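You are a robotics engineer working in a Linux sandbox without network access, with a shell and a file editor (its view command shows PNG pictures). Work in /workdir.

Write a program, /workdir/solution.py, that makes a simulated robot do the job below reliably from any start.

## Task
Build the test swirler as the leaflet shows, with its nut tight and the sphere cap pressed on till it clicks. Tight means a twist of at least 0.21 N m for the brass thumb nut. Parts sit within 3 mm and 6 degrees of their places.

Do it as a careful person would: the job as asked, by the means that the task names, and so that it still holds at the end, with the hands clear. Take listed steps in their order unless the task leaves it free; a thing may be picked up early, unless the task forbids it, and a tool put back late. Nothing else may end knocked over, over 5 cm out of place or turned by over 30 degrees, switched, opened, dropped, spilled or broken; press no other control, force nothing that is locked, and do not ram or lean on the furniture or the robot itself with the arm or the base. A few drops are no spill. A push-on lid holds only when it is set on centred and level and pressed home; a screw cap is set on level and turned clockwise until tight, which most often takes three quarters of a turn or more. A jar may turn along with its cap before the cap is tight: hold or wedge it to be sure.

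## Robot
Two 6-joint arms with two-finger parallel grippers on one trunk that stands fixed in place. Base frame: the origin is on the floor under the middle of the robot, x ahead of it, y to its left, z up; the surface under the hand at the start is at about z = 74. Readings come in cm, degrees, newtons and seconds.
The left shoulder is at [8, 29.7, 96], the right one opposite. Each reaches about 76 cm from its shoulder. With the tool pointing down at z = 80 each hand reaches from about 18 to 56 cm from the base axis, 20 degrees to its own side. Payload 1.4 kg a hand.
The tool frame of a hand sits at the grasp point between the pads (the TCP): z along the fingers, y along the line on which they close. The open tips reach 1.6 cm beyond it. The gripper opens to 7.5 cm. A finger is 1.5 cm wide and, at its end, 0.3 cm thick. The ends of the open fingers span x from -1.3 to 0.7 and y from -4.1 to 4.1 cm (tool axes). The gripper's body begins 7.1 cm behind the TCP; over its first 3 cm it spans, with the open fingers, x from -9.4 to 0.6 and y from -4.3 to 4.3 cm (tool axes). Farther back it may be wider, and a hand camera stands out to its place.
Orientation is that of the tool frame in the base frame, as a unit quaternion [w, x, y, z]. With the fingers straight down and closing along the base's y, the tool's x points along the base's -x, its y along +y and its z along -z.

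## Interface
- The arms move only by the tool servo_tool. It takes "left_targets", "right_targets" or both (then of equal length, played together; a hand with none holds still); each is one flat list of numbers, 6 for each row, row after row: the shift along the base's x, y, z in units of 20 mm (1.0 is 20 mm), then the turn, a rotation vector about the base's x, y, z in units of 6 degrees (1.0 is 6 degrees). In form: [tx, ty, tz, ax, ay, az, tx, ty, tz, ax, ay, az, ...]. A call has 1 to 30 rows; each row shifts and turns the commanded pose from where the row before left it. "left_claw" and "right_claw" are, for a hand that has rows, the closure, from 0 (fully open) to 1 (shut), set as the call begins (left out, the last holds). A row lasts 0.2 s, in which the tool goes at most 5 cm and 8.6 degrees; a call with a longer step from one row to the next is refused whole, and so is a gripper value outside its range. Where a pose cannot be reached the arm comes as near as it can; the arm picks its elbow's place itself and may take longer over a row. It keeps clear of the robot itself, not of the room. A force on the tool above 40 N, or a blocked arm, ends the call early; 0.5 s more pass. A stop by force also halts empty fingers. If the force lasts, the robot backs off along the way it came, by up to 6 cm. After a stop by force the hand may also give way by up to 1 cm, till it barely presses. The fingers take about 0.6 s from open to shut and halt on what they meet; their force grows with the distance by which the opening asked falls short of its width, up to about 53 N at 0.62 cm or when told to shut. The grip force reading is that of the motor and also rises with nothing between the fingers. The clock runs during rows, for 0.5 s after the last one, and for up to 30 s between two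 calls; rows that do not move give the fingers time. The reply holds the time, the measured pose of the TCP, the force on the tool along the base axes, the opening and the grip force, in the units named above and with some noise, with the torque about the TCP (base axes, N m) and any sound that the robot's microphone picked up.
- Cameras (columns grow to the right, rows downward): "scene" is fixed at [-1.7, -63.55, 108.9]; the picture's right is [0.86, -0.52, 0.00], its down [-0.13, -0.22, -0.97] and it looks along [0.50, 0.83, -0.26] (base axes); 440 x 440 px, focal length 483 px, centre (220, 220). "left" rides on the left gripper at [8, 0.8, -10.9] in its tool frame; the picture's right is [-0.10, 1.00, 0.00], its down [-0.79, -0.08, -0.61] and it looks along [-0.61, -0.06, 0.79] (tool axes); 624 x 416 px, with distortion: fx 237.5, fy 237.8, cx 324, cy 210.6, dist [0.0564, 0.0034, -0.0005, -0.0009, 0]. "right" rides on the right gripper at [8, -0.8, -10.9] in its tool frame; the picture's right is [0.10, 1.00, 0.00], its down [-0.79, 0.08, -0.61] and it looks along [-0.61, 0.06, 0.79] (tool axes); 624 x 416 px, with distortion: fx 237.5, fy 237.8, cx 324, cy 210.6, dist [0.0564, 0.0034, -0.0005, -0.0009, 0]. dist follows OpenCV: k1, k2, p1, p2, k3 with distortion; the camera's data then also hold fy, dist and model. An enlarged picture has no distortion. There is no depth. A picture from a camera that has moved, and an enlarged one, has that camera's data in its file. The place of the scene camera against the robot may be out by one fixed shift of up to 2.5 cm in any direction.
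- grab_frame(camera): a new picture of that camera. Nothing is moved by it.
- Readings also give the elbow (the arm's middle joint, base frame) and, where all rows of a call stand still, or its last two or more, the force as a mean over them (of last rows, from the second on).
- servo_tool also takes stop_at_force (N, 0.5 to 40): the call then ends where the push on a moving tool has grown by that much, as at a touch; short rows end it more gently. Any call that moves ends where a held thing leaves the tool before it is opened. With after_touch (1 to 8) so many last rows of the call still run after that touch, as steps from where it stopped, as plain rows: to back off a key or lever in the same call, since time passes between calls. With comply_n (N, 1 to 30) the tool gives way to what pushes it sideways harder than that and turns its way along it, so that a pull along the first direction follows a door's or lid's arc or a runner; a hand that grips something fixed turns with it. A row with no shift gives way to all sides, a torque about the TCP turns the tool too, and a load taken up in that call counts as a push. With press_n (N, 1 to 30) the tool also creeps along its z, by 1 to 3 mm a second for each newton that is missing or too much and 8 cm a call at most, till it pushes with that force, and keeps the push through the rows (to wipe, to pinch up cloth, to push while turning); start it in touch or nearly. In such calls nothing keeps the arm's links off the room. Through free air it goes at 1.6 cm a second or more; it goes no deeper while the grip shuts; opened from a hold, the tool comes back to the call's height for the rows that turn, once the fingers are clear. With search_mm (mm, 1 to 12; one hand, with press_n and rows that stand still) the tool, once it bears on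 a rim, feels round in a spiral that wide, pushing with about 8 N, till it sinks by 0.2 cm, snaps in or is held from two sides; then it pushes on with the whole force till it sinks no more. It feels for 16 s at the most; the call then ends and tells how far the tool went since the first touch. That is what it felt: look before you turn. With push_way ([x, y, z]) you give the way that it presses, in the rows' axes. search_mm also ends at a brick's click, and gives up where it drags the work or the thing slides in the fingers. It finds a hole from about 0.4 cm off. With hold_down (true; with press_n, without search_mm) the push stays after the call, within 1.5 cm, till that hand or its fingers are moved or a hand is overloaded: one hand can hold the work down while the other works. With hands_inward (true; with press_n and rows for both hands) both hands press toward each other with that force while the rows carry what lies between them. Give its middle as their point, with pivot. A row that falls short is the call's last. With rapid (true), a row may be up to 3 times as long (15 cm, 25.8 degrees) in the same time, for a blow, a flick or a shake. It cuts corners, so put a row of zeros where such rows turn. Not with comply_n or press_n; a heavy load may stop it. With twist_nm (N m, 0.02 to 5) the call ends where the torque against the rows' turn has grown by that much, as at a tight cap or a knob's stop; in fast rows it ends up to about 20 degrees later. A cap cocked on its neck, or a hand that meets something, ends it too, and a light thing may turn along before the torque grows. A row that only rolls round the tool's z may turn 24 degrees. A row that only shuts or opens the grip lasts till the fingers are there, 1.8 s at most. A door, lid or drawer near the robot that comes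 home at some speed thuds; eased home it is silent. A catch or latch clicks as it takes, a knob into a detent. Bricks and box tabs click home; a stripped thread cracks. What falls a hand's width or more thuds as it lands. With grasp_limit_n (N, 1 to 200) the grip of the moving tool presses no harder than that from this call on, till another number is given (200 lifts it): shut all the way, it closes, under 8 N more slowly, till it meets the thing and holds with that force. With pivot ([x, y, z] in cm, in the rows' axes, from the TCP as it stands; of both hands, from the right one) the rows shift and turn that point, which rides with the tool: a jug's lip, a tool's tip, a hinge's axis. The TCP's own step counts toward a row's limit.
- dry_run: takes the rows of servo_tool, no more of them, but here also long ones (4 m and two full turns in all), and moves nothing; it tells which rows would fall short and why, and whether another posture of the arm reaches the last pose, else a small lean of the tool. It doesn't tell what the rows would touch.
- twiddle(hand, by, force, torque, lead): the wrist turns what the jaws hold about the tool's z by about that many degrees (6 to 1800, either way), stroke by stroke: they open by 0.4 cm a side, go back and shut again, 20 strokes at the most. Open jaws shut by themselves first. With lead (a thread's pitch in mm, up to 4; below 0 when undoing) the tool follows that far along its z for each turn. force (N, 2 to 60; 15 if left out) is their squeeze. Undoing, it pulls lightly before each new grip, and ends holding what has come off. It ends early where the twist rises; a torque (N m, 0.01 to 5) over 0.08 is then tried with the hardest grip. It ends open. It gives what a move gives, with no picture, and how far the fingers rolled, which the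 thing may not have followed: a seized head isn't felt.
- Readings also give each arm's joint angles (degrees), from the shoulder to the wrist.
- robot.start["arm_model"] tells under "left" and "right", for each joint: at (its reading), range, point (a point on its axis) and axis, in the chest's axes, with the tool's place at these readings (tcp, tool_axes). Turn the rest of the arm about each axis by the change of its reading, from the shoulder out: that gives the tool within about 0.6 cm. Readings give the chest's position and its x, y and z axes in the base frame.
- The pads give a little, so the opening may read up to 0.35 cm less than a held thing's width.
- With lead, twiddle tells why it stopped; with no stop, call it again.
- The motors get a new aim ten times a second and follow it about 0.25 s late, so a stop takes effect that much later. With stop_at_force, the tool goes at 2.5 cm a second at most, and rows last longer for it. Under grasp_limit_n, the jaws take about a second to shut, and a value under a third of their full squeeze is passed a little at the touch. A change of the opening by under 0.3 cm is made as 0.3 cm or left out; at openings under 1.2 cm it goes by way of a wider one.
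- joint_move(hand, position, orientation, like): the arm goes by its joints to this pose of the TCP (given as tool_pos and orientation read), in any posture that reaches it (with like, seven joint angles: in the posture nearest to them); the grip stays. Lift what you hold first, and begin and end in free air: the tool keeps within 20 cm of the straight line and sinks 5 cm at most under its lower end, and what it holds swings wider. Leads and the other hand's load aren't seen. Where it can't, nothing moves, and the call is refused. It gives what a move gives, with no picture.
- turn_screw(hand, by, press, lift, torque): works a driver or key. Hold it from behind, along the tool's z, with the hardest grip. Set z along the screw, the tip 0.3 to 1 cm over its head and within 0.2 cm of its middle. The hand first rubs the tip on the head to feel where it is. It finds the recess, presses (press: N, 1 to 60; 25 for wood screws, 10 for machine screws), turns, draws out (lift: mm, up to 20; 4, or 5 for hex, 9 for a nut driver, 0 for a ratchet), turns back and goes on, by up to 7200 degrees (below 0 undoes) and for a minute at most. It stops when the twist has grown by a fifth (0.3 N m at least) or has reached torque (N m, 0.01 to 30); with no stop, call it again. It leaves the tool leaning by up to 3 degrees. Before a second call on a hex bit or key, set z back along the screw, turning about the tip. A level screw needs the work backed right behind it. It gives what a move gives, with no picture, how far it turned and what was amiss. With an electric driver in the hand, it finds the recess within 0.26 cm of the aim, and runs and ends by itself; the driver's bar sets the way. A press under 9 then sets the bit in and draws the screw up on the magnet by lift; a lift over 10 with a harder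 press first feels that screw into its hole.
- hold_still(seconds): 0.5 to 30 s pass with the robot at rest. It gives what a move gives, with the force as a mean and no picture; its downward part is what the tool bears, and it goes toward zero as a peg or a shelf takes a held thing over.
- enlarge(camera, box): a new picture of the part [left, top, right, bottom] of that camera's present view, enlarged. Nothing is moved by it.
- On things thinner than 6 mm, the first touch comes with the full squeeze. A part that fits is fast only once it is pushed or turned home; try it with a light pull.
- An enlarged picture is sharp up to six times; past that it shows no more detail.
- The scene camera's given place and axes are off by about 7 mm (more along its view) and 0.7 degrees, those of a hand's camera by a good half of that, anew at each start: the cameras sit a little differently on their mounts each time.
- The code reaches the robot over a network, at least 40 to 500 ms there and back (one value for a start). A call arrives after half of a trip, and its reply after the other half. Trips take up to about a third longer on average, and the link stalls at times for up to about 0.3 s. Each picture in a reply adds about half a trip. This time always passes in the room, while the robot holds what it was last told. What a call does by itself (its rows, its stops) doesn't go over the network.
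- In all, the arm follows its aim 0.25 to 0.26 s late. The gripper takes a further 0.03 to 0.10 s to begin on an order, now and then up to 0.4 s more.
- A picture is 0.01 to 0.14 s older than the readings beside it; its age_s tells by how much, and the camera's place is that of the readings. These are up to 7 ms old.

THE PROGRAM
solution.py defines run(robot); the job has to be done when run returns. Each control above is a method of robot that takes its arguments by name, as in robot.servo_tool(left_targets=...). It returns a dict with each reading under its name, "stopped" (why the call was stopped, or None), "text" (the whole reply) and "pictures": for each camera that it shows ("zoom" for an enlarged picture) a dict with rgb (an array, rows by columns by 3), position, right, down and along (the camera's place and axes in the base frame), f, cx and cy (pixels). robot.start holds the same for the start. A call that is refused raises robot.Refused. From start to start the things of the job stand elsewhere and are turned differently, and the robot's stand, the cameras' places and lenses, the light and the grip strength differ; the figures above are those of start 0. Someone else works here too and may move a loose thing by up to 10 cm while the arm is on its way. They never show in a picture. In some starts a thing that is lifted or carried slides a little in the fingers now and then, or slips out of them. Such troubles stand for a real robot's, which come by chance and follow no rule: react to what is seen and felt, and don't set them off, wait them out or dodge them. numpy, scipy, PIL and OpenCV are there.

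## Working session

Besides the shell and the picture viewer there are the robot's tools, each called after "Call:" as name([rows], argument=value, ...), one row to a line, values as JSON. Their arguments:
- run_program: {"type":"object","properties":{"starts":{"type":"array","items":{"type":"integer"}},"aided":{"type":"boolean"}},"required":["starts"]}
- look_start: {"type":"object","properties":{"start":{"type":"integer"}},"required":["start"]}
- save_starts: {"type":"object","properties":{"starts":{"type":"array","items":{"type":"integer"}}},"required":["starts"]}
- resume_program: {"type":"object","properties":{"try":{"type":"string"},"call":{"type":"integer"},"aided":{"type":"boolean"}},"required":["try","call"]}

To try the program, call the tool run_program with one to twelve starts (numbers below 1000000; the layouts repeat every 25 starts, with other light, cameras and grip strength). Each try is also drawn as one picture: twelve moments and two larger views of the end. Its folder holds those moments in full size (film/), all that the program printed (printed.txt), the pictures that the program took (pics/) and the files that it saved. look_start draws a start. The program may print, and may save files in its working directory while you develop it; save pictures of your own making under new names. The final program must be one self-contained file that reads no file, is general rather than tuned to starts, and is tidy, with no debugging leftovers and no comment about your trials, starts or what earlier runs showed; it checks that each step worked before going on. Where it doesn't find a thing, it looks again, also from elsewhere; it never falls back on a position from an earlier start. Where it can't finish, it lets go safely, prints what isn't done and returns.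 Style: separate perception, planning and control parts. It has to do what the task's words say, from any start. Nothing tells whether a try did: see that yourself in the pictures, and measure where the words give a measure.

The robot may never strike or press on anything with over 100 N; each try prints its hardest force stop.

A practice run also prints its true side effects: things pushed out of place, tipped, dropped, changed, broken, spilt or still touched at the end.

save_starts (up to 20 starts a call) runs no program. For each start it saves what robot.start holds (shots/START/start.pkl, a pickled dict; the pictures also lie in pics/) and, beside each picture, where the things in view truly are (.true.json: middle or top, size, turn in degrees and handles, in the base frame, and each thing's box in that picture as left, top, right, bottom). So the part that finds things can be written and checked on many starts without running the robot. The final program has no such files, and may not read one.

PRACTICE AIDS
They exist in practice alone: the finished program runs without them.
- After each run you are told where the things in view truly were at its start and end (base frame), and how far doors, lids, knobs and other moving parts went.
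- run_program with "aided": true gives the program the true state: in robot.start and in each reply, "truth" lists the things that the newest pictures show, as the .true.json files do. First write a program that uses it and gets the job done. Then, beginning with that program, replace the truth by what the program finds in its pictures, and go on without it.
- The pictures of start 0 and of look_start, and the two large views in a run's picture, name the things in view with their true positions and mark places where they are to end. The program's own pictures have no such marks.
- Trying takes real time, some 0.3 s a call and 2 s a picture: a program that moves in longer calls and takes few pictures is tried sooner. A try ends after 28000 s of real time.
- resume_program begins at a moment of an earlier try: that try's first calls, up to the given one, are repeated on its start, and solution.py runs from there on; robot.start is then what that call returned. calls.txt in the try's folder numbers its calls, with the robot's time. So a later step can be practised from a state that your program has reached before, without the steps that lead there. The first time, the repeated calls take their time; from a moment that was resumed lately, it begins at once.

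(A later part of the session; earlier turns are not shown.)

```bash
cd /workdir; cat src/m_control.py src/o_scout.py; cat dev/build.sh dev/tail.py; ls dev; cat dev/harness.py 2>/dev/null
```

```text
# =============================================================================
# Control: one arm, moved in true poses
# =============================================================================

class Trouble(Exception):
    """A move didn't work; lost is the thing that isn't where it was believed to be, if any."""

    def __init__(self, what, lost=None):
        super().__init__(what)
        self.lost = lost


def pose_read(readings, hand):
    w, x, y, z = readings[hand + '_orientation']
    return pose(Rotation.from_quat([x, y, z, w]).as_matrix(), readings[hand + '_tool_pos'])


def camera_read(data):
    u, _, v = np.linalg.svd(np.stack([data['right'], data['down'], data['along']], 1))
    return pose(u @ v, data['position'])


class Arm:
    ROW_UNITS = np.array([2, 2, 2, 6, 6, 6])

    def __init__(self, robot, hand, calibration):
        self.robot, self.hand, self.calibration = robot, hand, calibration
        self.reply = robot.start
        self.read = self.aim = pose_read(self.reply, hand)
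        self.heard = ''
        self.lift = 0.0  # N, upward: what the command is set to exert
        self.touching = False  # whether the tool may be held off its aim by what it touches

    @property
    def pose(self):
        """The tool's true pose."""
        return self.calibration.tool(self.hand, self.read)

    @property
    def gap(self):
        return self.reply[self.hand + '_finger_gap']

    @property
    def twist(self):
        """N m against a clockwise turn about the vertical."""
        return self.reply[self.hand + '_ft_torque'][2]

    def joint_room(self, tools):
        return self.calibration.chains[self.hand].margin(self.calibration.joints(self.hand, np.array(tools)))

    def call(self, name, **arguments):
        try:
            self.reply = getattr(self.robot, name)(**arguments)
        except self.robot.Refused as refusal:
            raise Trouble('the robot refused a call: %s' % refusal)
        self.heard += self.reply.get('heard', '')
        self.read = self.aim = pose_read(self.reply, self.hand)
        return self.reply

    def follow(self, tools, rest=2, gap=None, lift=None, touching=False, **options):
        """Runs through the poses, a row each, and tells whether it got to the end."""
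        chain = self.calibration.chains[self.hand]
        only_friction = norm(difference(self.aim, self.read)[:3]) < 0.3
        if tools and (self.joint_room(tools) < -2).any():
            raise Trouble('a pose is out of reach of the %s arm' % self.hand)
        reads = [between(self.aim, self.read, 0 if self.touching else 0.6 if only_friction else 1)]
        reads += [self.calibration.reading(self.hand, T) for T in tools]
        lifts = np.linspace(self.lift, self.lift if lift is None else lift, len(reads))
        commands = [chain.straining(T, force * UP) for T, force in zip(reads, lifts)]
        rows = [difference(A, B) / self.ROW_UNITS for A, B in zip(commands, commands[1:])]
        rows += [np.zeros(6)] * rest
        if gap is not None:
            options[self.hand + '_claw'] = float(np.clip(1 - gap / FULL_GAP, 0, 1))
        for first in range(0, len(rows), 30):
            options[self.hand + '_targets'] = np.ravel(rows[first:first + 30]).tolist()
            if self.call('servo_tool', **options)['stopped']:
                note('STOP', self.reply['stopped'])
                self.lift, self.touching = 0.0, False
                return False
        self.aim, self.lift, self.touching = reads[-1], lifts[-1], touching
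        return True

    def glide(self, goal, stride=1.0, **options):
        begin = self.calibration.tool(self.hand, self.aim) if self.touching else self.pose
        return self.follow(straight(begin, goal, stride), **options)

    def strain(self, lift):
        """Stays in place and takes up an upward force; a negative one presses down."""
        here = self.calibration.tool(self.hand, self.aim) if self.touching else self.pose
        return self.follow([here] * (2 + int(abs(lift - self.lift) / 3)), lift=lift, touching=self.touching)

    def settle(self, goal, tolerance=0.06):
        """Works off the sideways lag that the joints' friction leaves."""
        for _ in range(4):
            miss = difference(self.pose, goal)
            if norm(miss * [1, 1, 0, 0.1, 0.1, 0.1]) < tolerance:
                return
            self.glide(raised(goal, -miss[2]), 0.5)

    def open(self, gap):
        self.follow([], rest=3, gap=gap, touching=self.touching)

    def shut(self):
        self.follow([], rest=6, gap=0)

    def picture(self, points=None):
        """A picture from this hand's camera: whole, or enlarged round some points."""
        if points is None:
            data = self.robot.grab_frame(camera=self.hand)['pictures'][self.hand]
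        else:
            whole = Picture(self.robot.start['pictures'][self.hand],
                            self.calibration.camera(self.hand, self.read))
            data = self.robot.enlarge(camera=self.hand, box=whole.frame_round(points))['pictures']['zoom']
        return Picture(data, self.calibration.camera(self.hand, self.read))


# =============================================================================
# Control: looking round for the things
# =============================================================================

class Scout:
    LOOKOUTS = {'left': ((34, 8), (34, 34), (60, 36), (60, 10)),
                'right': ((34, -8), (58, -6), (56, -30), (34, -32))}

    def __init__(self, handler):
        self.handler, self.world = handler, handler.world
        self.planner, self.eyes = handler.planner, handler.eyes

    def viewpoints(self, arm, target):
        tools = self.planner.viewpoints(arm.hand, np.array(target, float), *self.handler.outline(arm))
        if len(tools) == 0:
            raise Trouble('the %s camera cannot be brought to bear' % arm.hand)
        return tools

    def face(self, arm, target, among):
        """Brings the camera to one of the nearest viewpoints of a target."""
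        tools = self.viewpoints(arm, target)[:among]
        self.handler.travel(arm, min(tools, key=lambda T: norm(difference(arm.pose, T) / [1, 1, 1, 6, 6, 6])))

    def look_round(self):
        views = []
        for arm in self.handler.arms.values():
            self.handler.rise(arm)
        for hand, spots in self.LOOKOUTS.items():
            arm = self.handler.arm(hand)
            for spot in spots:
                self.face(arm, (*spot, TABLE), 40)
                views.append(self.eyes.view(arm))
        return views

    def explore(self):
        """Calibrates the arms, finds the kit, and maps what stands round it."""
        for hand in HANDS:
            arm = self.handler.arm(hand)
            for gap, doubt in ((5.5, [0.5] * 3 + [0.7] * 3), (2.8, [0.15] * 3 + [0.5] * 3)):
                arm.open(gap)
                if not any(self.eyes.fingers(arm, doubt) for _ in range(3)):
                    raise Trouble('the %s camera does not show the fingers' % hand)
            arm.open(FULL_GAP)
        for _ in range(4):
            views = self.look_round()
            if self.find_plate(views) and all(self.calibrate(hand, views) for hand in HANDS):
                break
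        else:
            raise Trouble('the back plate is not to be seen')
        self.find_missing(views, self.world.plate.middle)
        self.world.surroundings = self.eyes.survey(views).surroundings(self.world.things)

    def find_plate(self, views):
        plate, arm = self.world.plate, self.handler.arm('left')
        for _, place in self.eyes.survey(views).candidates(PLATE)[:3]:
            plate.put(place)
            self.face(arm, plate.middle, 30)
            if self.eyes.sight_plate(arm, rough=True, anew=True):
                return True
        plate.lose()
        return False

    def calibrate(self, hand, views):
        """Sights the plate from many postures; adds the whole views from there to the given ones."""
        arm, misses = self.handler.arm(hand), 0
        tools = self.viewpoints(arm, self.world.plate.pose[:3, 3])
        for count, tool in enumerate(self.planner.varied(hand, tools, 7)):
            self.handler.travel(arm, tool)
            misses += not self.eyes.sight_plate(arm, rough=count < 3)
            views.append(self.eyes.view(arm))
        return misses <= 2

    def find_missing(self, views, near):
        """Searches the views, and then new ones, for all that is missing; likelier near a point."""
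        for attempt in range(4):
            if attempt or not views:
                views += self.look_round()
            survey = self.eyes.survey(views[-8:] if attempt else views)
            for thing in self.world.things:
                if thing.missing:
                    self.find(thing, survey, near)
            missing = [thing.kind.name for thing in self.world.things if thing.missing]
            if not missing:
                return
        raise Trouble('not to be found: ' + ', '.join(missing))

    def find(self, thing, survey, near):
        candidates = survey.candidates(thing.kind)
        note('candidates', thing.kind.name, [(round(float(s), 2), T[:2, 3].round().tolist()) for s, T in candidates])
        candidates.sort(key=lambda found: norm(found[1][:2, 3] - near[:2]) / 60 - found[0])
        for place in [place for _, place in candidates if self.world.unclaimed(place[:3, 3])][:3]:
            hand = 'left' if place[1, 3] > -3 else 'right'
            busy = self.world.carried_by(self.handler.arms[hand])
            arm = self.handler.arm(other_hand(hand) if busy else hand)
            thing.put(place)
            self.face(arm, thing.middle, 10)
            if self.eyes.identify(arm, thing):
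                return
            thing.lose()


#!/bin/bash
# build.sh            dev solution;  build.sh RUN N  resume from state;  build.sh final
cd /workdir
cat src/[a-z]_*.py dev/tail.py > dev/lib.py
if [ "$1" = final ]; then cat src/[a-z]_*.py | grep -vE '^\s*(note|shown)\(' > solution.py
elif [ -n "$1" ]; then (cat dev/lib.py; echo "RESUME=('/workdir/runs/$1',$2)") > solution.py
else (cat dev/lib.py; echo "RESUME=None") > solution.py; fi
python3 -c "import ast;ast.parse(open('solution.py').read())"


# ---- development harness ----
import pickle, os, time, traceback, sys
np.set_printoptions(precision=2, suppress=True, linewidth=170)
SPY = None
def fmt(x): return '['+' '.join('%.2f'%v for v in np.ravel(x))+']' if isinstance(x,np.ndarray) else '%.2f'%x if isinstance(x,float) else str(x)
def note(*a):
    if SPY is None: return
    with open('notes.txt','a') as f: print(SPY.n,*map(fmt,a),file=f)
def drawn(pic,shape,T,covers=None,gain=1.3,im=None,col=(0,255,0)):
    if im is None: im=np.clip(pic.rgb*gain,0,255).astype(np.uint8)
    eye=pic.camera[:3,3]; s=placed(T,shape.edges(apply(inv(T),eye),6/pic.scale(T[:3,3])))
    if covers is not None: s=s[~covers.hides(eye,s[:,:3])]
    for u,v in pic.pixels(s[:,:3]):
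        if abs(u)<5000 and abs(v)<5000: cv2.circle(im,(int(u*16),int(v*16)),10,col,-1,cv2.LINE_AA,4)
    return im
def shown(picture,f,name,*a):
    if SPY is None: return
    note('  fit',name,f.support,f.count,*a)
    os.makedirs('fits',exist_ok=True)
    im=drawn(picture,f.shape,f.pose,f.covers); cv2.putText(im,'%d %s %.2f'%(SPY.n,name,f.support),(4,400),0,.6,(255,255,0),2)
    cv2.imwrite('fits/%04d_%s.jpg'%(SPY.n,name.split()[-1]),im[...,::-1])
class Spy:
    def __init__(s,robot,n=0): s.r=robot; s.start=robot.start; s.Refused=robot.Refused; s.log=[]; s.n=n; s.clock=0; s.truth=robot.start.get('truth')
    def __getattr__(s,name):
        def f(**kw):
            r=getattr(s.r,name)(**kw); s.n+=1; s.clock=r.get('clock',s.clock); s.truth=r.get('truth',s.truth)
            s.log.append((s.n,name,kw,{a:b for a,b in r.items() if a!='pictures'}))
            if r.get('heard'): note('HEARD',r['heard'])
            return r
        return f
FIXED={k.name:k for k in (PLATE,RACK,*ORDER)}; FIXED['nowhere']=Thing.NOWHERE
_S={}
def lazy_surroundings(t,h):
    k=hash(h.tobytes())
    if k not in _S: _S[k]=Surroundings(t,h.astype(float))
    return _S[k]
class Saver(pickle.Pickler):
    def persistent_id(s,o):
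        if isinstance(o,Spy): return 'robot'
        if isinstance(o,(Kind,np.ndarray)):
            for k,v in FIXED.items():
                if o is v: return k
    def reducer_override(s,o):
        if isinstance(o,Surroundings): return lazy_surroundings,(o.table,o.heights.astype(np.uint8))
        if isinstance(o,Picture): o.__dict__.pop('slopes',None)
        return NotImplemented
class Loader(pickle.Unpickler):
    robot=None
    def persistent_load(s,k): return s.robot if k=='robot' else FIXED[k]
    def find_class(s,m,n): return globals()[n] if n in globals() and not m.startswith(('numpy','scipy','builtins','collections','copyreg')) else super().find_class(m,n)
def keep(o,fn):
    me=sys.modules.get(Job.__module__)
    if me is None or getattr(me,'Job',None) is not Job:
        import types; me=sys.modules[Job.__module__]=types.ModuleType(Job.__module__); me.__dict__.update(globals())
    with open(fn,'wb') as f: Saver(f).dump(o)
def fetch(fn,robot=None):
    with open(fn,'rb') as f:
        l=Loader(f); l.robot=robot; return l.load()
def revive(folder,n,robot=None):
    if robot is None:
        robot=Spy(type('R',(),dict(start={},Refused=KeyError))())
    robot.start=fetch(folder+'/start.pkl'); robot.n=n
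    return fetch('%s/s%d.pkl'%(folder,n),robot)
def spied(cls,name,before=None):
    plain=getattr(cls,name)
    def f(self,*a,**k):
        before(self,*a,**k); return plain(self,*a,**k)
    setattr(cls,name,f)
def _advance(job):
    if SPY is None: return
    note('## clock',SPY.clock,'cpu',time.process_time(),job.steps_left()[0][0]); keep(job,'s%d.pkl'%SPY.n)
def _carry(h,m):
    t=m.transfer
    note('==',t.thing.kind.name,t.thing.middle,t.hand,'cost',t.cost,'w',t.grip.width,'lean',lean(t.thing.pose@t.grip.pose@POINTING_DOWN),lean(t.grip.pose@POINTING_DOWN),'to',m.target.host.kind.name if m.target.host else to_step(m.target.places[0]))
def _survey(e,views):
    if SPY is not None: keep(views,'views%d.pkl'%SPY.n)
spied(Job,'advance',_advance); spied(Handler,'carry',_carry); spied(Eyes,'survey',_survey)
spied(Job,'take_stock',lambda j,t:note('!! TROUBLE',t))
DEPTH=[0]
def eyed(name):
    plain=getattr(Eyes,name)
    def f(self,*a,**k):
        if SPY is not None and not DEPTH[0]:
            os.makedirs('eyes',exist_ok=True); keep((self,a,k),'eyes/%04d_%s.pkl'%(SPY.n,name))
        DEPTH[0]+=1
        try: return plain(self,*a,**k)
        finally: DEPTH[0]-=1
    setattr(Eyes,name,f)
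for _n in ('fingers','sight_plate','standing','identify','locate','held','seated'): eyed(_n)
class Replay:
    Refused=KeyError
    def __init__(s,folder,n=0):
        import glob
        s.start=fetch(folder+'/start.pkl'); s.n=n; s.log={l[0]:l for l in pickle.load(open(folder+'/log.pkl','rb'))}
        files=sorted((f for f in glob.glob(folder+'/pics/*.png') if '/000_' not in f),key=lambda f:int(f.split('/')[-1].split('_')[0]))
        calls=[k for k,l in s.log.items() if l[1] in ('enlarge','grab_frame')]
        s.files=dict(zip(calls,files[-len(calls):]))
    def data(s,n):
        import json
        f=s.files[n]; d=json.load(open(f[:-3]+'json')); d['rgb']=cv2.imread(f)[...,::-1].copy(); return d
    def __getattr__(s,name):
        def f(**kw):
            s.n+=1; _,was,kw0,r=s.log[s.n]; assert was==name,(s.n,was,name)
            if s.n in s.files: r=dict(r,pictures={'zoom' if name=='enlarge' else kw['camera']:s.data(s.n)})
            return r
        return f
_R={}
def look(fn):
    """eyes, args, kwargs of a saved measurement, with a robot that replays its pictures"""
    folder=os.path.dirname(os.path.dirname(fn))
    if folder not in _R: _R[folder]=Replay(folder)
    _R[folder].n=int(os.path.basename(fn)[:4]); return fetch(fn,_R[folder])
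plain_run=run
def run(robot):
    global SPY
    SPY=Spy(robot)
    try:
        if RESUME:
            job=revive(*RESUME,SPY); Job.__new__=lambda c,*a:job if a else object.__new__(c); Job.__init__=lambda *a:None
        keep(SPY.start,'start.pkl')
        plain_run(SPY)
    except Exception: note(traceback.format_exc()); traceback.print_exc()
    note('## end',SPY.clock,'cpu',time.process_time())
    pickle.dump(SPY.log,open('log.pkl','wb'))
__pycache__
base.py
base2.py
brief.sh
build.sh
calib.pkl
e1.py
exp.py
lib.py
mont.py
peek.py
tail.py
vis.py
vis0.py
```

```bash
cd /workdir; cat dev/brief.sh; for s in 0 2; do echo "=== $s"; dev/brief.sh runs/024_start$s | cut -c1-200; done
```

```text
#!/bin/bash
# one line per move
for d in "$@"; do echo "=== $d"; python3 - $d <<'PY'
import sys,re
out=[];tw=[]
for l in open(sys.argv[1]+'/notes.txt'):
    p=l.split()
    if len(p)<2 or not p[0].isdigit(): out.append('\n'+l.rstrip()); continue
    v=lambda i=0:[float(x) for x in re.findall(r'\[([^\]]*)\]',l)[i].replace(',',' ').split()]
    if p[1]=='==':
        m=re.match(r'\d+ == (.*?) \[(\S+) (\S+) \S+\] (\w)\w+ cost (\S+) w (\S+) lean (\S+) (\S+) to (.*)',l)
        to=m[9] if m[9][0]!='[' else '(%.0f,%.0f,%.0f)'%tuple(v(1)[i] for i in (0,1,5))
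        out.append('\n%s %s(%.0f,%.0f)%s c%.1f w%.1f l%.0f/%.0f >%s'%(p[0],m[1].split()[-1],float(m[2]),float(m[3]),m[4],float(m[5]),float(m[6]),float(m[7]),float(m[8]),to.split()[-1]))
    elif p[1]=='in': out.append(' in%.1f'%v()[2])
    elif p[1]=='home': out.append(' h%.1f'%v()[2])
    elif p[1]=='seated': out.append(' s'+('None' if p[2]=='None' else '(%.2f %.2f %.2f %.0f)'%(*v()[:3],max(map(abs,v()[3:]))))+(' turned %s gain %.2f'%(p[8],max(v(1))) if len(p)>9 else ''))
    elif p[1] in('!!','STOP','HEARD','pressed','*'): out.append(' {'+l.strip()[:110]+'}')
    elif p[1]=='##' and p[2]=='end': out.append('\n'+l.strip())
    elif p[1]=='fit' and p[2]=='held':
        s=v()
        if max(map(abs,s[:3]))>.25 or abs(s[4])>3.5: out.append(' slid(%.2f %.2f %.0f)'%(s[0],s[2],s[4]))
print(''.join(out))
PY
done
=== 0
=== runs/024_start0

94 hub(62,18)l c1.9 w2.0 l35/35 >plate in0.2 h0.0 s(0.14 -0.02 -0.01 0)
116 vane(37,35)l c0.3 w0.5 l0/0 >plate in0.5 s(0.03 -0.01 0.19 0)
140 vane(41,34)l c0.4 w0.5 l0/0 >plate slid(0.27 -0.32 -1) in0.5 s(0.04 -0.01 0.13 1)
161 vane(44,32)l c0.5 w0.5 l0/0 >plate slid(0.27 -0.56 -2) slid(-0.21 0.41 1) in1.4 in0.4 s(0.03 -0.00 0.09 0)
189 vane(48,31)l c0.5 w0.5 l0/0 >plate in0.5 s(0.08 0.00 0.15 1)
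209 vane(51,37)l c0.7 w3.6 l0/0 >plate in0.5 s(0.02 0.01 0.05 1)
228 vane(47,39)l c0.7 w3.6 l0/0 >plate slid(0.18 -0.32 -2) in1.7 in1.6 in0.6 s(0.01 -0.03 0.15 1)
266 vane(54,36)l c0.9 w0.5 l0/0 >plate in0.5 s(0.04 0.01 0.14 0)
289 vane(43,40)l c0.8 w3.6 l15/15 >rack in0.2 s(-0.02 0.07 -0.12 0)
307 vane(44,32)l c1.9 w3.6 l0/0 >plate in0.3 s(0.01 -0.00 0.08 1)
325 vane(40,42)l c1.5 w3.6 l15/15 >rack slid(-0.26 0.24 0) in0.2 s(-0.04 0.02 -0.13 1)
343 vane(41,34)l c2.1 w0.5 l25/25 >plate slid(-0.19 -0.06 -7) {353 !! TROUBLE the vane is not in the fingers} slid(0.57 0.28 -2) slid(-0.20 -0.05 -7) {356 !! TROUBLE the vane is not in the fingers} sl
387 vane(45,33)l c1.9 w0.5 l15/15 >plate in0.4 s(0.07 0.04 0.23 0)
408 shroud(50,-6)l c1.5 w5.2 l25/25 >plate in0.1 h-0.0 s(0.11 0.11 0.04 0)
430 plug(35,-14)l c1.0 w2.2 l15/15 >plate in-0.2 h-0.0 s(-0.04 -0.05 -0.00 0)
449 collar(50,-27)r c0.8 w2.2 l0/0 >(32,0,0) {453 !! TROUBLE the collar is not where it was}
474 collar(45,-29)r c3.0 w2.2 l25/25 >(31,-9,0)
489 collar(31,-9)l c0.6 w2.2 l0/0 >plate {489 !! TROUBLE no free way for the right arm}
489 collar(31,-9)l c0.6 w2.2 l0/0 >plate {489 !! TROUBLE no free way for the right arm}
489 collar(31,-9)l c0.6 w2.2 l0/0 >plate {489 !! TROUBLE no free way for the right arm}
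489 collar(31,-9)l c0.6 w2.2 l0/0 >plate {489 !! TROUBLE no free way for the right arm}
489 collar(31,-9)l c0.6 w2.2 l0/0 >plate {489 !! TROUBLE no free way for the right arm}
489 collar(31,-9)l c0.6 w2.2 l0/0 >plate {489 !! TROUBLE no free way for the right arm}
489 collar(31,-9)l c0.6 w2.2 l0/0 >plate {489 !! TROUBLE no free way for the right arm}
489 collar(31,-9)l c0.6 w2.2 l0/0 >plate {489 !! TROUBLE no free way for the right arm}
489 collar(31,-9)l c0.6 w2.2 l0/0 >plate {489 !! TROUBLE no free way for the right arm}
489 ## end 1040.80 cpu 114.40
=== 2
=== runs/024_start2

95 hub(61,35)l c1.9 w2.0 l35/35 >plate {99 !! TROUBLE the hub is not where it was}
120 hub(55,31)l c1.6 w2.0 l25/25 >plate in0.2 h0.1 s(-0.02 0.01 0.04 0)
142 vane(36,40)l c0.2 w0.5 l0/0 >plate in0.4 s(0.03 -0.01 0.18 0)
165 vane(40,39)l c0.3 w0.5 l0/0 >plate slid(-0.02 0.35 -2) in0.4 s(0.04 0.02 0.07 0)
183 vane(31,35)l c0.5 w0.5 l0/0 >plate in0.5 s(0.03 0.01 0.14 0)
202 vane(43,38)l c0.5 w0.5 l0/0 >plate in0.4 s(0.03 -0.01 0.10 0)
222 vane(34,34)l c0.6 w0.5 l0/0 >plate in0.5 s(0.03 -0.01 0.11 0)
245 vane(41,31)l c0.7 w3.6 l0/0 >plate in0.2 s(0.01 -0.02 0.01 0)
266 vane(47,37)l c1.2 w0.5 l0/0 >plate in0.4 s(0.03 -0.03 0.14 0)
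285 vane(38,32)l c1.8 w3.6 l0/0 >plate in0.3 s(0.03 0.01 0.02 0)
307 plate(45,13)l c1.0 w0.8 l0/0 >(45,13,126)
323 vane(33,41)l c0.5 w0.5 l0/0 >plate slid(-0.09 0.30 -3) in0.4 s(0.05 0.02 0.20 1)
342 shroud(54,-10)l c1.7 w5.2 l42/42 >plate {354 !! TROUBLE the back plate is not where it was} {355 !! TROUBLE the left camera cannot be brought to bear} {356 !! TROUBLE the left camera cannot be bro
372 ## end 740.60 cpu 87.30
```

```bash
cd /workdir; awk '$1>=340' runs/024_start2/notes.txt | cut -c1-220 | head -50; ls runs/024_start2/fits | tail -8; ls runs/024_start2; ls runs/024_start2/film
```

```text
342   fit back plate 0.62 1415 [-0.06 0.10 0.10 -0.11 0.09 0.09]
342   fit vane 0.70 205 [0.05 0.02 0.20 0.18 0.15 0.51]
342 seated [0.05 0.02 0.20 0.18 0.15 0.51]
342 ## clock 679.80 cpu 82.14 shroud put on
342 == shroud [54.42 -10.19 76.00] left cost 1.71 w 5.20 lean 42.00 42.00 to back plate
345   fit shroud 0.79 808 [-0.12 0.04 0.25 -0.66 -0.09 0.00]
350 shut shroud 5.12 5.20 [-0.04 0.00 0.25] [-0.02 -0.01 0.24 0.00 0.17 0.03]
351 lifted [-1.06 0.83 0.71 2.54 3.06 0.00] [-0.5, 0.2, -2.6]
352   options [0.68 -0.00 -0.03 0.02] [0.68 -0.00 -0.03 0.02] [0.69 0.00 -0.03 0.01] [0.68 -0.00 -0.03 0.02] [0.68 -0.00 -0.03 0.02]
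352   fit held shroud 0.69 1103 [0.00 -0.02 -0.03 -0.03 0.01 0.03]
354   fit back plate 0.00 0 [0.00 0.00 0.00 0.00 0.00 0.00]
354 !! TROUBLE the back plate is not where it was
355 ## clock 705.90 cpu 84.81 shroud put on
355 !! TROUBLE the left camera cannot be brought to bear
356 ## clock 707.40 cpu 84.89 shroud put on
356 !! TROUBLE the left camera cannot be brought to bear
357 ## clock 709.00 cpu 84.97 shroud put on
357 !! TROUBLE the left camera cannot be brought to bear
358 ## clock 710.50 cpu 85.05 shroud put on
358 !! TROUBLE the left camera cannot be brought to bear
359 ## clock 712.10 cpu 85.12 shroud put on
359 !! TROUBLE the left camera cannot be brought to bear
360 ## clock 713.60 cpu 85.21 shroud put on
360 !! TROUBLE the left camera cannot be brought to bear
361 ## clock 715.20 cpu 85.28 shroud put on
361 !! TROUBLE the left camera cannot be brought to bear
362 ## clock 716.70 cpu 85.35 shroud put on
362 !! TROUBLE the left camera cannot be brought to bear
363 ## clock 718.30 cpu 85.42 shroud put on
363 !! TROUBLE the left camera cannot be brought to bear
364 ## clock 719.80 cpu 85.51 shroud put on
364 !! TROUBLE the left camera cannot be brought to bear
367   options [0.68 -0.01 0.01 0.01] [0.68 -0.01 0.01 0.01] [0.69 -0.01 0.01 0.01] [0.68 -0.01 0.01 0.01] [0.68 -0.01 0.01 0.01]
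367   fit held shroud 0.69 1083 [-0.01 -0.00 0.01 0.03 0.01 -0.02]
369 down [1.02 -0.56 1.18 -1.11 -2.56 -0.03] [-2.2, 1.4, 4.4]
372 ## end 740.60 cpu 87.30
0335_plate.jpg
0336_vane.jpg
0342_plate.jpg
0342_vane.jpg
0345_shroud.jpg
0352_shroud.jpg
0354_plate.jpg
0367_shroud.jpg
calls.txt
eyes
film
film.png
fits
log.pkl
notes.txt
pics
printed.txt
s0.pkl
s120.pkl
s142.pkl
s165.pkl
s183.pkl
s202.pkl
s222.pkl
s245.pkl
s266.pkl
s285.pkl
s307.pkl
s323.pkl
s342.pkl
s355.pkl
s356.pkl
s357.pkl
s358.pkl
s359.pkl
s360.pkl
s361.pkl
s362.pkl
s363.pkl
s364.pkl
s95.pkl
s99.pkl
solution.py
start.pkl
views117.pkl
views30.pkl
views76.pkl
views95.pkl
00_0s.png
01_23s.png
02_66s.png
03_90s.png
04_117s.png
05_171s.png
06_224s.png
07_322s.png
08_404s.png
09_499s.png
10_686s.png
11_741s.png
```

```bash
cd /workdir; cat dev/mont.py; python3 dev/mont.py 2 1 runs/024_start2/fits/0352_shroud.jpg runs/024_start2/fits/0354_plate.jpg runs/024_start2/film/10_686s.png runs/024_start2/film/11_741s.png
```

```text
import sys
from PIL import Image, ImageDraw
def mont(files,cols=2,scale=1.0,out='/tmp/a.png',label=True):
    ims=[Image.open(f).convert('RGB') if isinstance(f,str) else Image.fromarray(f) for f in files]
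    ims=[i.resize((int(i.width*scale),int(i.height*scale)),Image.LANCZOS) for i in ims]
    w=max(i.width for i in ims); h=max(i.height for i in ims)
    rows=(len(ims)+cols-1)//cols
    m=Image.new('RGB',(w*min(cols,len(ims)),h*rows))
    for k,i in enumerate(ims):
        if label and isinstance(files[k],str): ImageDraw.Draw(i).text((3,3),files[k].split('/')[-1],fill=(255,255,0))
        m.paste(i,(w*(k%cols),h*(k//cols)))
    m.save(out)
if __name__=='__main__':
    mont(sys.argv[3:],int(sys.argv[1]),float(sys.argv[2]))
```

View /tmp/a.png

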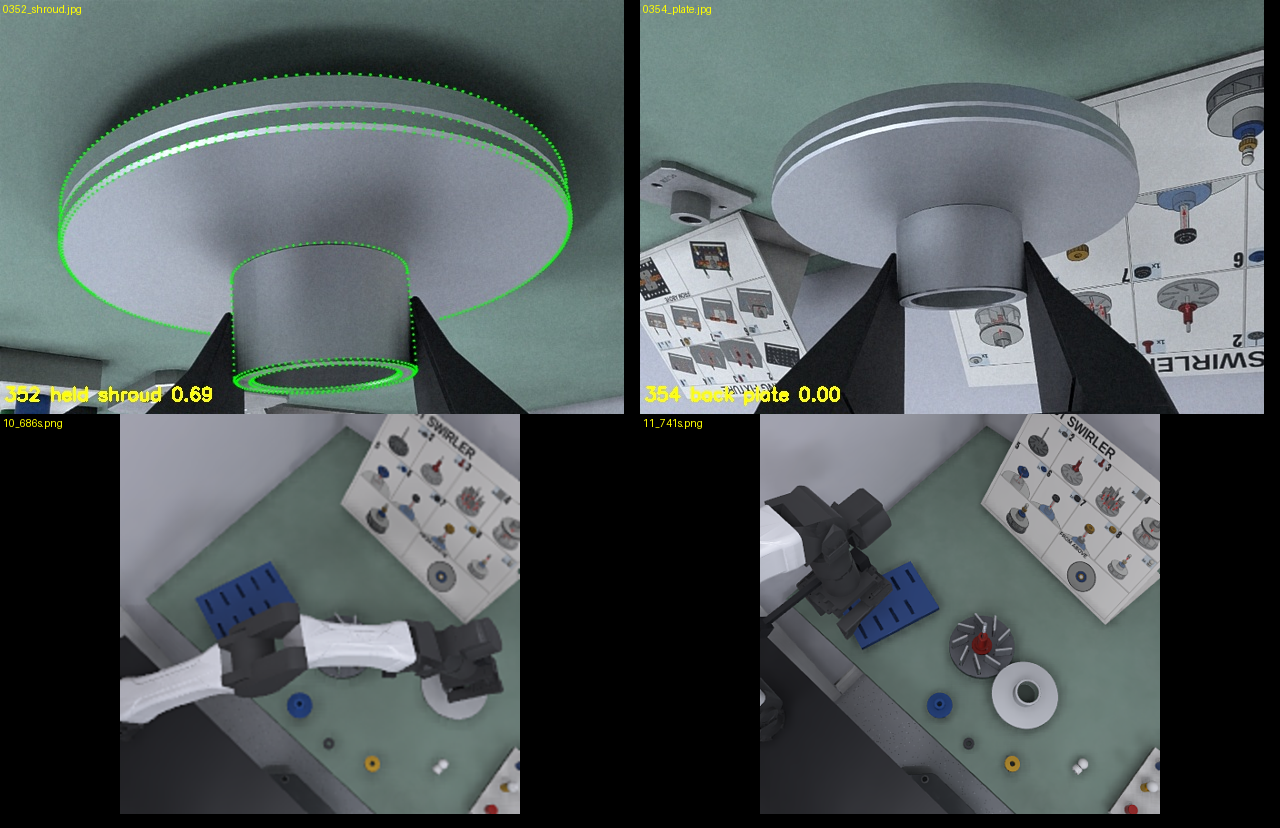

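```bash
cd /workdir; for s in 1 4 5; do dev/brief.sh runs/024_start$s | cut -c1-330 | awk '!s[$0]++'; done
```

```text
=== runs/024_start1

92 hub(31,15)l c1.4 w2.0 l25/25 >plate in0.1 h0.1 s(-0.03 -0.00 0.04 0)
111 vane(49,43)l c0.4 w3.6 l0/0 >plate in0.5 s(0.02 0.01 0.10 1)
130 vane(45,43)l c0.4 w0.5 l0/0 >plate in0.5 s(0.04 -0.01 0.16 0)
151 vane(43,49)l c0.7 w3.6 l0/0 >plate in0.3 s(0.02 0.00 -0.00 1)
170 vane(52,44)l c0.8 w0.5 l0/0 >plate in0.5 s(0.02 -0.01 0.12 0)
193 vane(47,50)l c0.6 w3.6 l15/15 >rack in0.2 s(-0.02 0.12 0.11 2)
212 vane(53,45)l c0.9 w0.5 l0/0 >plate in1.4 in0.4 s(0.04 0.00 0.16 0)
244 vane(56,46)l c0.7 w3.6 l15/15 >rack in0.2 s(-0.12 0.03 0.01 1)
263 vane(53,44)l c1.2 w0.5 l0/0 >plate {273 HEARD thud} {273 STOP stopped in row 6 (left hand): the held thing left the tool; the commanded pose is now the measured on} {273 !! TROUBLE the left arm was stopped on its way} {351 !! TROUBLE not to be found: vane} {431 !! TROUBLE not to be found: vane} {519 !! TROUBLE not to be foun
994 vane(51,51)l c1.5 w0.5 l25/25 >rack in0.2 s(-0.06 0.04 0.23 0)
1016 vane(45,42)l c0.7 w3.6 l0/0 >plate in0.5 s(-0.01 -0.01 0.11 1) {1038 !! TROUBLE no grip takes the vane to its place} {1038 !! TROUBLE no grip takes the vane to its place} {1038 !! TROUBLE no grip takes the vane to its place}
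1040 ## end 2219.70 cpu 219.81
=== runs/024_start4

100 plate(51,9)l c0.9 w0.8 l15/15 >(44,13,0)
117 hub(34,39)l c1.4 w2.0 l25/25 >plate in0.1 h0.1 s(-0.03 0.00 0.08 0)
140 vane(46,33)l c0.2 w0.5 l0/0 >plate slid(0.39 -0.64 -2) {150 HEARD thud} {150 STOP stopped in row 8 (left hand): the held thing left the tool; the commanded pose is now the measured on} {150 !! TROUBLE the left arm was stopped on its way}
216 vane(49,32)l c0.2 w0.5 l0/0 >plate {227 STOP stopped in row 5 (left hand): the held thing left the tool; the commanded pose is now the measured on} {227 !! TROUBLE the left arm was stopped on its way} {309 !! TROUBLE not to be found: vane} {387 !! TROUBLE not to be found: vane}
429 vane(53,30)l c0.2 w0.5 l0/0 >plate slid(0.37 -0.67 -0) slid(-0.29 0.87 -3) in0.5 s(0.04 0.01 0.18 0)
449 vane(51,38)l c0.5 w3.6 l0/0 >plate in0.3 s(0.02 0.07 0.05 1)
468 vane(48,39)l c0.6 w3.6 l0/0 >plate slid(0.12 -0.59 -2) in0.9 in1.8 in1.8 in1.8 in1.8 in1.8 {538 !! TROUBLE the vane does not go in} in0.7 s(0.05 0.04 0.06 0)
553 vane(49,32)l c0.3 w0.5 l0/0 >plate in0.4 s(0.04 0.00 0.14 0)
572 vane(24,-14)l c0.9 w3.6 l0/0 >plate {575 !! TROUBLE the vane is not where it was} {666 !! TROUBLE not to be found: vane} {758 !! TROUBLE not to be found: vane}
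777 vane(56,29)l c0.9 w0.5 l0/0 >plate in0.5 s(-0.04 0.02 0.18 0)
801 vane(59,36)l c1.9 w0.5 l15/15 >plate {811 !! TROUBLE the vane is not in the fingers} {814 !! TROUBLE the vane is not in the fingers} {817 !! TROUBLE the vane is not in the fingers} {820 !! TROUBLE the vane is not in the fingers}
824 ## end 1841.60 cpu 176.30
=== runs/024_start5

98 hub(39,12)l c0.0 w2.0 l0/0 >(34,0,0)
113 plate(59,9)l c1.7 w0.8 l35/35 >(44,13,0) slid(0.04 -0.02 -4)
129 hub(34,0)l c1.5 w2.0 l25/25 >plate in0.2 h0.1 s(0.01 -0.03 0.07 0)
152 vane(43,28)l c0.3 w0.5 l0/0 >plate slid(0.38 -0.57 -2) slid(-0.24 0.45 1) in1.4 in0.5 s(0.04 -0.03 0.15 0)
183 vane(47,28)l c0.4 w0.5 l0/0 >plate in0.4 s(0.04 -0.02 0.15 0)
201 vane(51,28)l c0.5 w3.6 l0/0 >plate in0.4 s(0.03 0.00 0.13 1)
223 vane(55,28)l c0.5 w0.5 l0/0 >plate in0.4 s(0.06 -0.00 0.18 1)
246 vane(51,35)l c0.8 w3.6 l0/0 >plate in0.6 s(0.01 0.02 0.06 1)
267 vane(44,35)l c1.6 w0.5 l25/25 >plate {279 !! TROUBLE the vane is not in the fingers} {282 !! TROUBLE the vane is not in the fingers} {285 !! TROUBLE the vane is not in the fingers} slid(0.32 -0.19 -5) {288 !! TROUBLE the vane is not in the fingers} slid(0.30 -0.16 -5) {291 !! TROUBLE the vane is not in the fingers} {294 !! T
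317 ## end 574.40 cpu 78.34
```

```bash
cd /workdir; for s in 6 7 33 10; do dev/brief.sh runs/024_start$s | cut -c1-330 | awk '!s[$0]++'; done
```

```text
=== runs/024_start6
 {85 !! TROUBLE no free way for the left arm}
174 plate(54,13)l c1.4 w0.8 l15/15 >(35,3,0)
191 hub(36,38)l c1.4 w2.0 l25/25 >plate in-0.0 h0.1 s(-0.01 0.03 0.05 0)
210 vane(45,36)l c0.3 w0.5 l0/0 >plate in1.3 in0.5 s(0.03 -0.01 0.14 0)
242 vane(49,36)l c0.4 w0.5 l0/0 >plate slid(0.43 -0.64 -1) slid(-0.25 0.55 1) in0.5 s(0.02 0.02 0.15 0)
265 vane(52,36)l c0.4 w0.5 l0/0 >plate slid(0.27 -0.61 -1) slid(0.10 0.18 4) in1.6 in1.5 in1.5 in1.5 in1.5 in1.6 {326 !! TROUBLE the vane does not go in} in0.4 s(0.01 0.06 0.14 0)
340 vane(45,36)l c0.4 w0.5 l0/0 >plate in0.3 s(0.03 -0.03 0.13 1)
360 vane(49,29)l c0.5 w3.6 l0/0 >plate in0.3 s(-0.02 -0.04 0.10 1)
383 vane(45,29)l c0.7 w0.5 l0/0 >plate in0.4 s(-0.04 0.01 0.12 1)
401 vane(52,29)l c0.7 w0.5 l0/0 >plate in0.5 s(-0.04 0.01 0.17 1)
421 vane(56,36)l c0.8 w0.5 l0/0 >plate slid(0.23 -0.60 -1) in1.0 in1.9 in1.1 in1.9 in1.9 in2.0 {484 !! TROUBLE the vane does not go in} in1.9 {505 STOP stopped in row 11 (left hand): the force on the tool changed by as much as was asked; the commanded p} in2.3 {516 STOP stopped in row 10 (left hand): the force on the tool change
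867 vane(31,-10)l c0.7 w0.5 l0/0 >plate in0.4 s(-0.02 -0.00 0.11 1)
886 plate(35,3)l c1.1 w0.8 l0/0 >(35,3,130)
903 vane(56,29)l c0.4 w0.5 l0/0 >plate in0.4 s(0.04 -0.02 0.16 0)
924 vane(60,35)l c1.0 w3.6 l25/25 >rack in0.2 s(-0.07 0.09 0.10 1)
944 vane(56,29)l c0.6 w0.5 l0/0 >plate slid(0.27 -0.62 -1) in1.9 in1.9 in1.0 in1.9 in2.0 in2.1 {1005 !! TROUBLE the vane does not go in}
1012 vane(31,-10)l c0.5 w0.5 l0/0 >plate in0.4 s(0.03 0.02 0.17 0)
1031 shroud(48,-7)l c1.4 w5.2 l25/25 >plate in0.3 h0.1 s(-0.08 -0.01 0.32 0)
1053 plug(43,-20)r c1.0 w2.2 l0/0 >plate in0.5 h0.6 in0.4 h0.6 in0.1 h0.6 in0.5 h0.5 in0.1 h0.5 in0.2 h0.5 {1121 !! TROUBLE the neck plug does not go in}
1128 plug(32,-11)l c0.5 w2.2 l0/0 >plate in0.0 h0.5 in0.2 h0.6 in0.3 h0.6 in1.4 in0.2 h0.6 in1.3 {1192 !! TROUBLE the neck plug does not go in}
1200 ## end 2166.70 cpu 211.88
=== runs/024_start7

97 plate(48,5)l c0.9 w0.8 l15/15 >(41,7,0) slid(0.32 0.73 -1) slid(0.11 0.62 0) {110 !! TROUBLE the back plate is not in the fingers} slid(0.09 0.64 0) slid(0.21 0.68 -0) {114 !! TROUBLE the back plate is not in the fingers} slid(0.09 0.64 0) slid(0.22 0.67 -0) {118 !! TROUBLE the back plate is not in the fingers} slid(0.21 0.69
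159 ## end 314.70 cpu 76.20
=== runs/024_start33

97 plate(50,6)l c0.9 w0.8 l15/15 >(43,10,0)
113 hub(38,31)l c1.4 w2.0 l25/25 >plate in0.2 h0.0 s(0.01 -0.01 0.03 0)
132 vane(46,30)l c0.3 w0.5 l0/0 >plate in0.5 s(0.04 -0.02 0.17 0)
154 vane(50,30)l c0.3 w0.5 l0/0 >plate in0.5 s(0.03 0.01 0.16 1)
175 vane(49,23)l c0.4 w3.6 l0/0 >plate in1.3 in0.3 s(0.02 -0.02 0.10 0)
203 vane(54,29)l c0.6 w0.5 l0/0 >plate in0.4 s(0.04 -0.02 0.18 0)
227 vane(45,24)l c0.7 w3.6 l0/0 >plate in0.3 s(-0.01 -0.01 0.09 0)
245 vane(53,23)l c0.7 w0.5 l0/0 >plate in0.5 s(-0.04 0.02 0.17 1)
267 vane(57,29)l c1.3 w0.5 l0/0 >plate slid(-0.26 -0.11 2) in0.4 s(-0.01 0.01 0.14 0)
288 plate(43,10)l c1.0 w0.8 l0/0 >(43,10,-140)
305 vane(57,23)l c1.1 w0.5 l0/0 >plate in1.4 in0.4 s(0.02 0.02 0.13 0)
339 vane(61,29)l c1.0 w3.6 l25/25 >rack in1.4 in1.4 in0.5 s(-0.06 0.14 -0.03 1)
381 vane(53,23)l c0.8 w0.5 l0/0 >plate in0.4 s(-0.03 -0.01 0.09 0)
401 shroud(39,-17)l c1.5 w5.2 l25/25 >plate in0.2 h0.4 s(0.24 -0.07 0.05 0)
424 plug(33,17)l c0.6 w2.2 l0/0 >plate {434 HEARD thud} {434 STOP stopped in row 7 (left hand): the held thing left the tool; the commanded pose is now the measured on} {434 !! TROUBLE the left arm was stopped on its way} {435 HEARD thud, thud} {506 !! TROUBLE not to be found: neck plug} {578 !! TROUBLE not to be found: neck plu
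1227 ## end 2489.70 cpu 187.56
=== runs/024_start10

98 cap(46,13)l c1.0 w2.0 l0/87 >(33,4,0)
113 plate(55,16)l c1.2 w0.8 l15/15 >(46,16,0)
129 hub(39,27)l c1.4 w2.0 l25/25 >plate in0.2 h0.1 s(-0.01 -0.00 0.07 0)
150 vane(47,28)l c0.3 w0.5 l0/0 >plate in1.2 in0.5 s(-0.02 -0.02 0.15 0)
176 vane(51,28)l c0.4 w0.5 l0/0 >plate in0.5 s(-0.02 0.01 0.14 0)
196 vane(47,35)l c0.5 w3.6 l0/0 >plate in1.4 in0.4 s(0.03 -0.02 0.11 0)
224 vane(55,28)l c0.5 w0.5 l0/0 >plate in0.4 s(-0.04 0.01 0.08 1)
243 vane(51,35)l c0.6 w0.5 l0/0 >plate in0.5 s(-0.03 -0.01 0.17 0)
263 vane(55,35)l c0.8 w0.5 l0/0 >plate in0.4 s(-0.04 0.02 0.11 0)
283 vane(58,35)l c0.7 w3.6 l15/15 >rack in0.2 s(-0.08 0.16 -0.11 2)
305 vane(47,35)l c0.7 w3.6 l0/0 >plate in0.4 s(0.02 -0.01 0.05 0)
324 vane(58,28)l c0.6 w3.6 l15/15 >rack in0.2 s(-0.07 0.16 -0.11 2)
343 vane(47,35)l c1.5 w0.5 l15/15 >plate slid(0.44 -0.41 -1) in1.1 in0.9 in0.8 in0.9 in0.8 in0.8 {411 !! TROUBLE the vane does not go in} in0.6 s(-0.03 0.02 -0.05 1)
426 vane(55,28)l c1.6 w0.5 l15/15 >plate slid(0.25 -0.55 -0) in0.9 in0.9 in0.8 in0.7 s(0.01 -0.01 0.14 1)
473 vane(62,35)l c1.0 w3.6 l25/25 >rack in1.1 in0.3 s(-0.03 0.13 -0.01 1)
503 vane(47,35)l c1.8 w3.6 l0/0 >plate in0.4 s(0.02 -0.01 0.06 0)
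524 shroud(53,-5)l c1.6 w5.2 l35/35 >plate {536 !! TROUBLE the back plate is not where it was} {537 !! TROUBLE the left camera cannot be brought to bear}
564 shroud(48,-6)l c1.3 w5.2 l25/25 >plate in0.3 h-0.0 s(-0.01 0.05 0.05 0)
584 plug(35,14)l c0.5 w2.2 l0/0 >plate in0.3 h0.0 s(0.02 0.02 -0.01 0)
604 collar(35,-3)l c0.5 w2.2 l0/0 >plate in0.2 h0.1 s(0.03 -0.00 0.06 0)
629 nut(42,6)l c0.3 w3.0 l0/0 >plate in0.1 h0.0 s(-0.08 0.06 0.16 1) s(0.00 0.03 0.15 0) turned 2328 gain 0.34
771 cap(35,4)l c2.1 w2.0 l0/87 >plate in1.1 in1.1 in1.3 in1.0 in1.1 in1.1 {836 !! TROUBLE the sphere cap does not go in}
844 cap(36,0)l c1.9 w2.0 l0/87 >plate in1.2 in1.1 in1.2 in0.8 in1.1 in1.1 {908 !! TROUBLE the sphere cap does not go in}
915 cap(36,0)l c1.9 w2.0 l0/87 >plate in1.2 in1.1 in1.3 in1.0 in1.1 in1.1 {976 !! TROUBLE the sphere cap does not go in}
983 cap(36,0)l c1.9 w2.0 l0/87 >plate in0.4 {1009 pressed 24  [0.8, -1.9, 12.9]} in1.1 in1.2 in0.9 in1.1 in1.1 {1055 !! TROUBLE the sphere cap does not go in}
1062 cap(36,0)l c1.9 w2.0 l0/87 >plate in0.2 {1087 pressed 24  [0.7, -1.4, 13.0]} in1.1 in1.2 in1.0 in1.1 in1.1 {1133 !! TROUBLE the sphere cap does not go in}
1140 cap(36,0)l c1.9 w2.0 l0/87 >plate in1.2 in1.1 in1.2 in1.0 in1.1 in1.1 {1201 !! TROUBLE the sphere cap does not go in}
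1208 cap(36,0)l c1.9 w2.0 l0/87 >plate in0.6 {1234 pressed 24  [0.9, -1.7, 13.2]} in1.1 in0.5 {1256 HEARD snap} {1256 pressed 12 snap [-0.7, 0.9, 8.1]} s(0.01 0.03 0.02 1)
1261 ## end 2650.40 cpu 377.38
```

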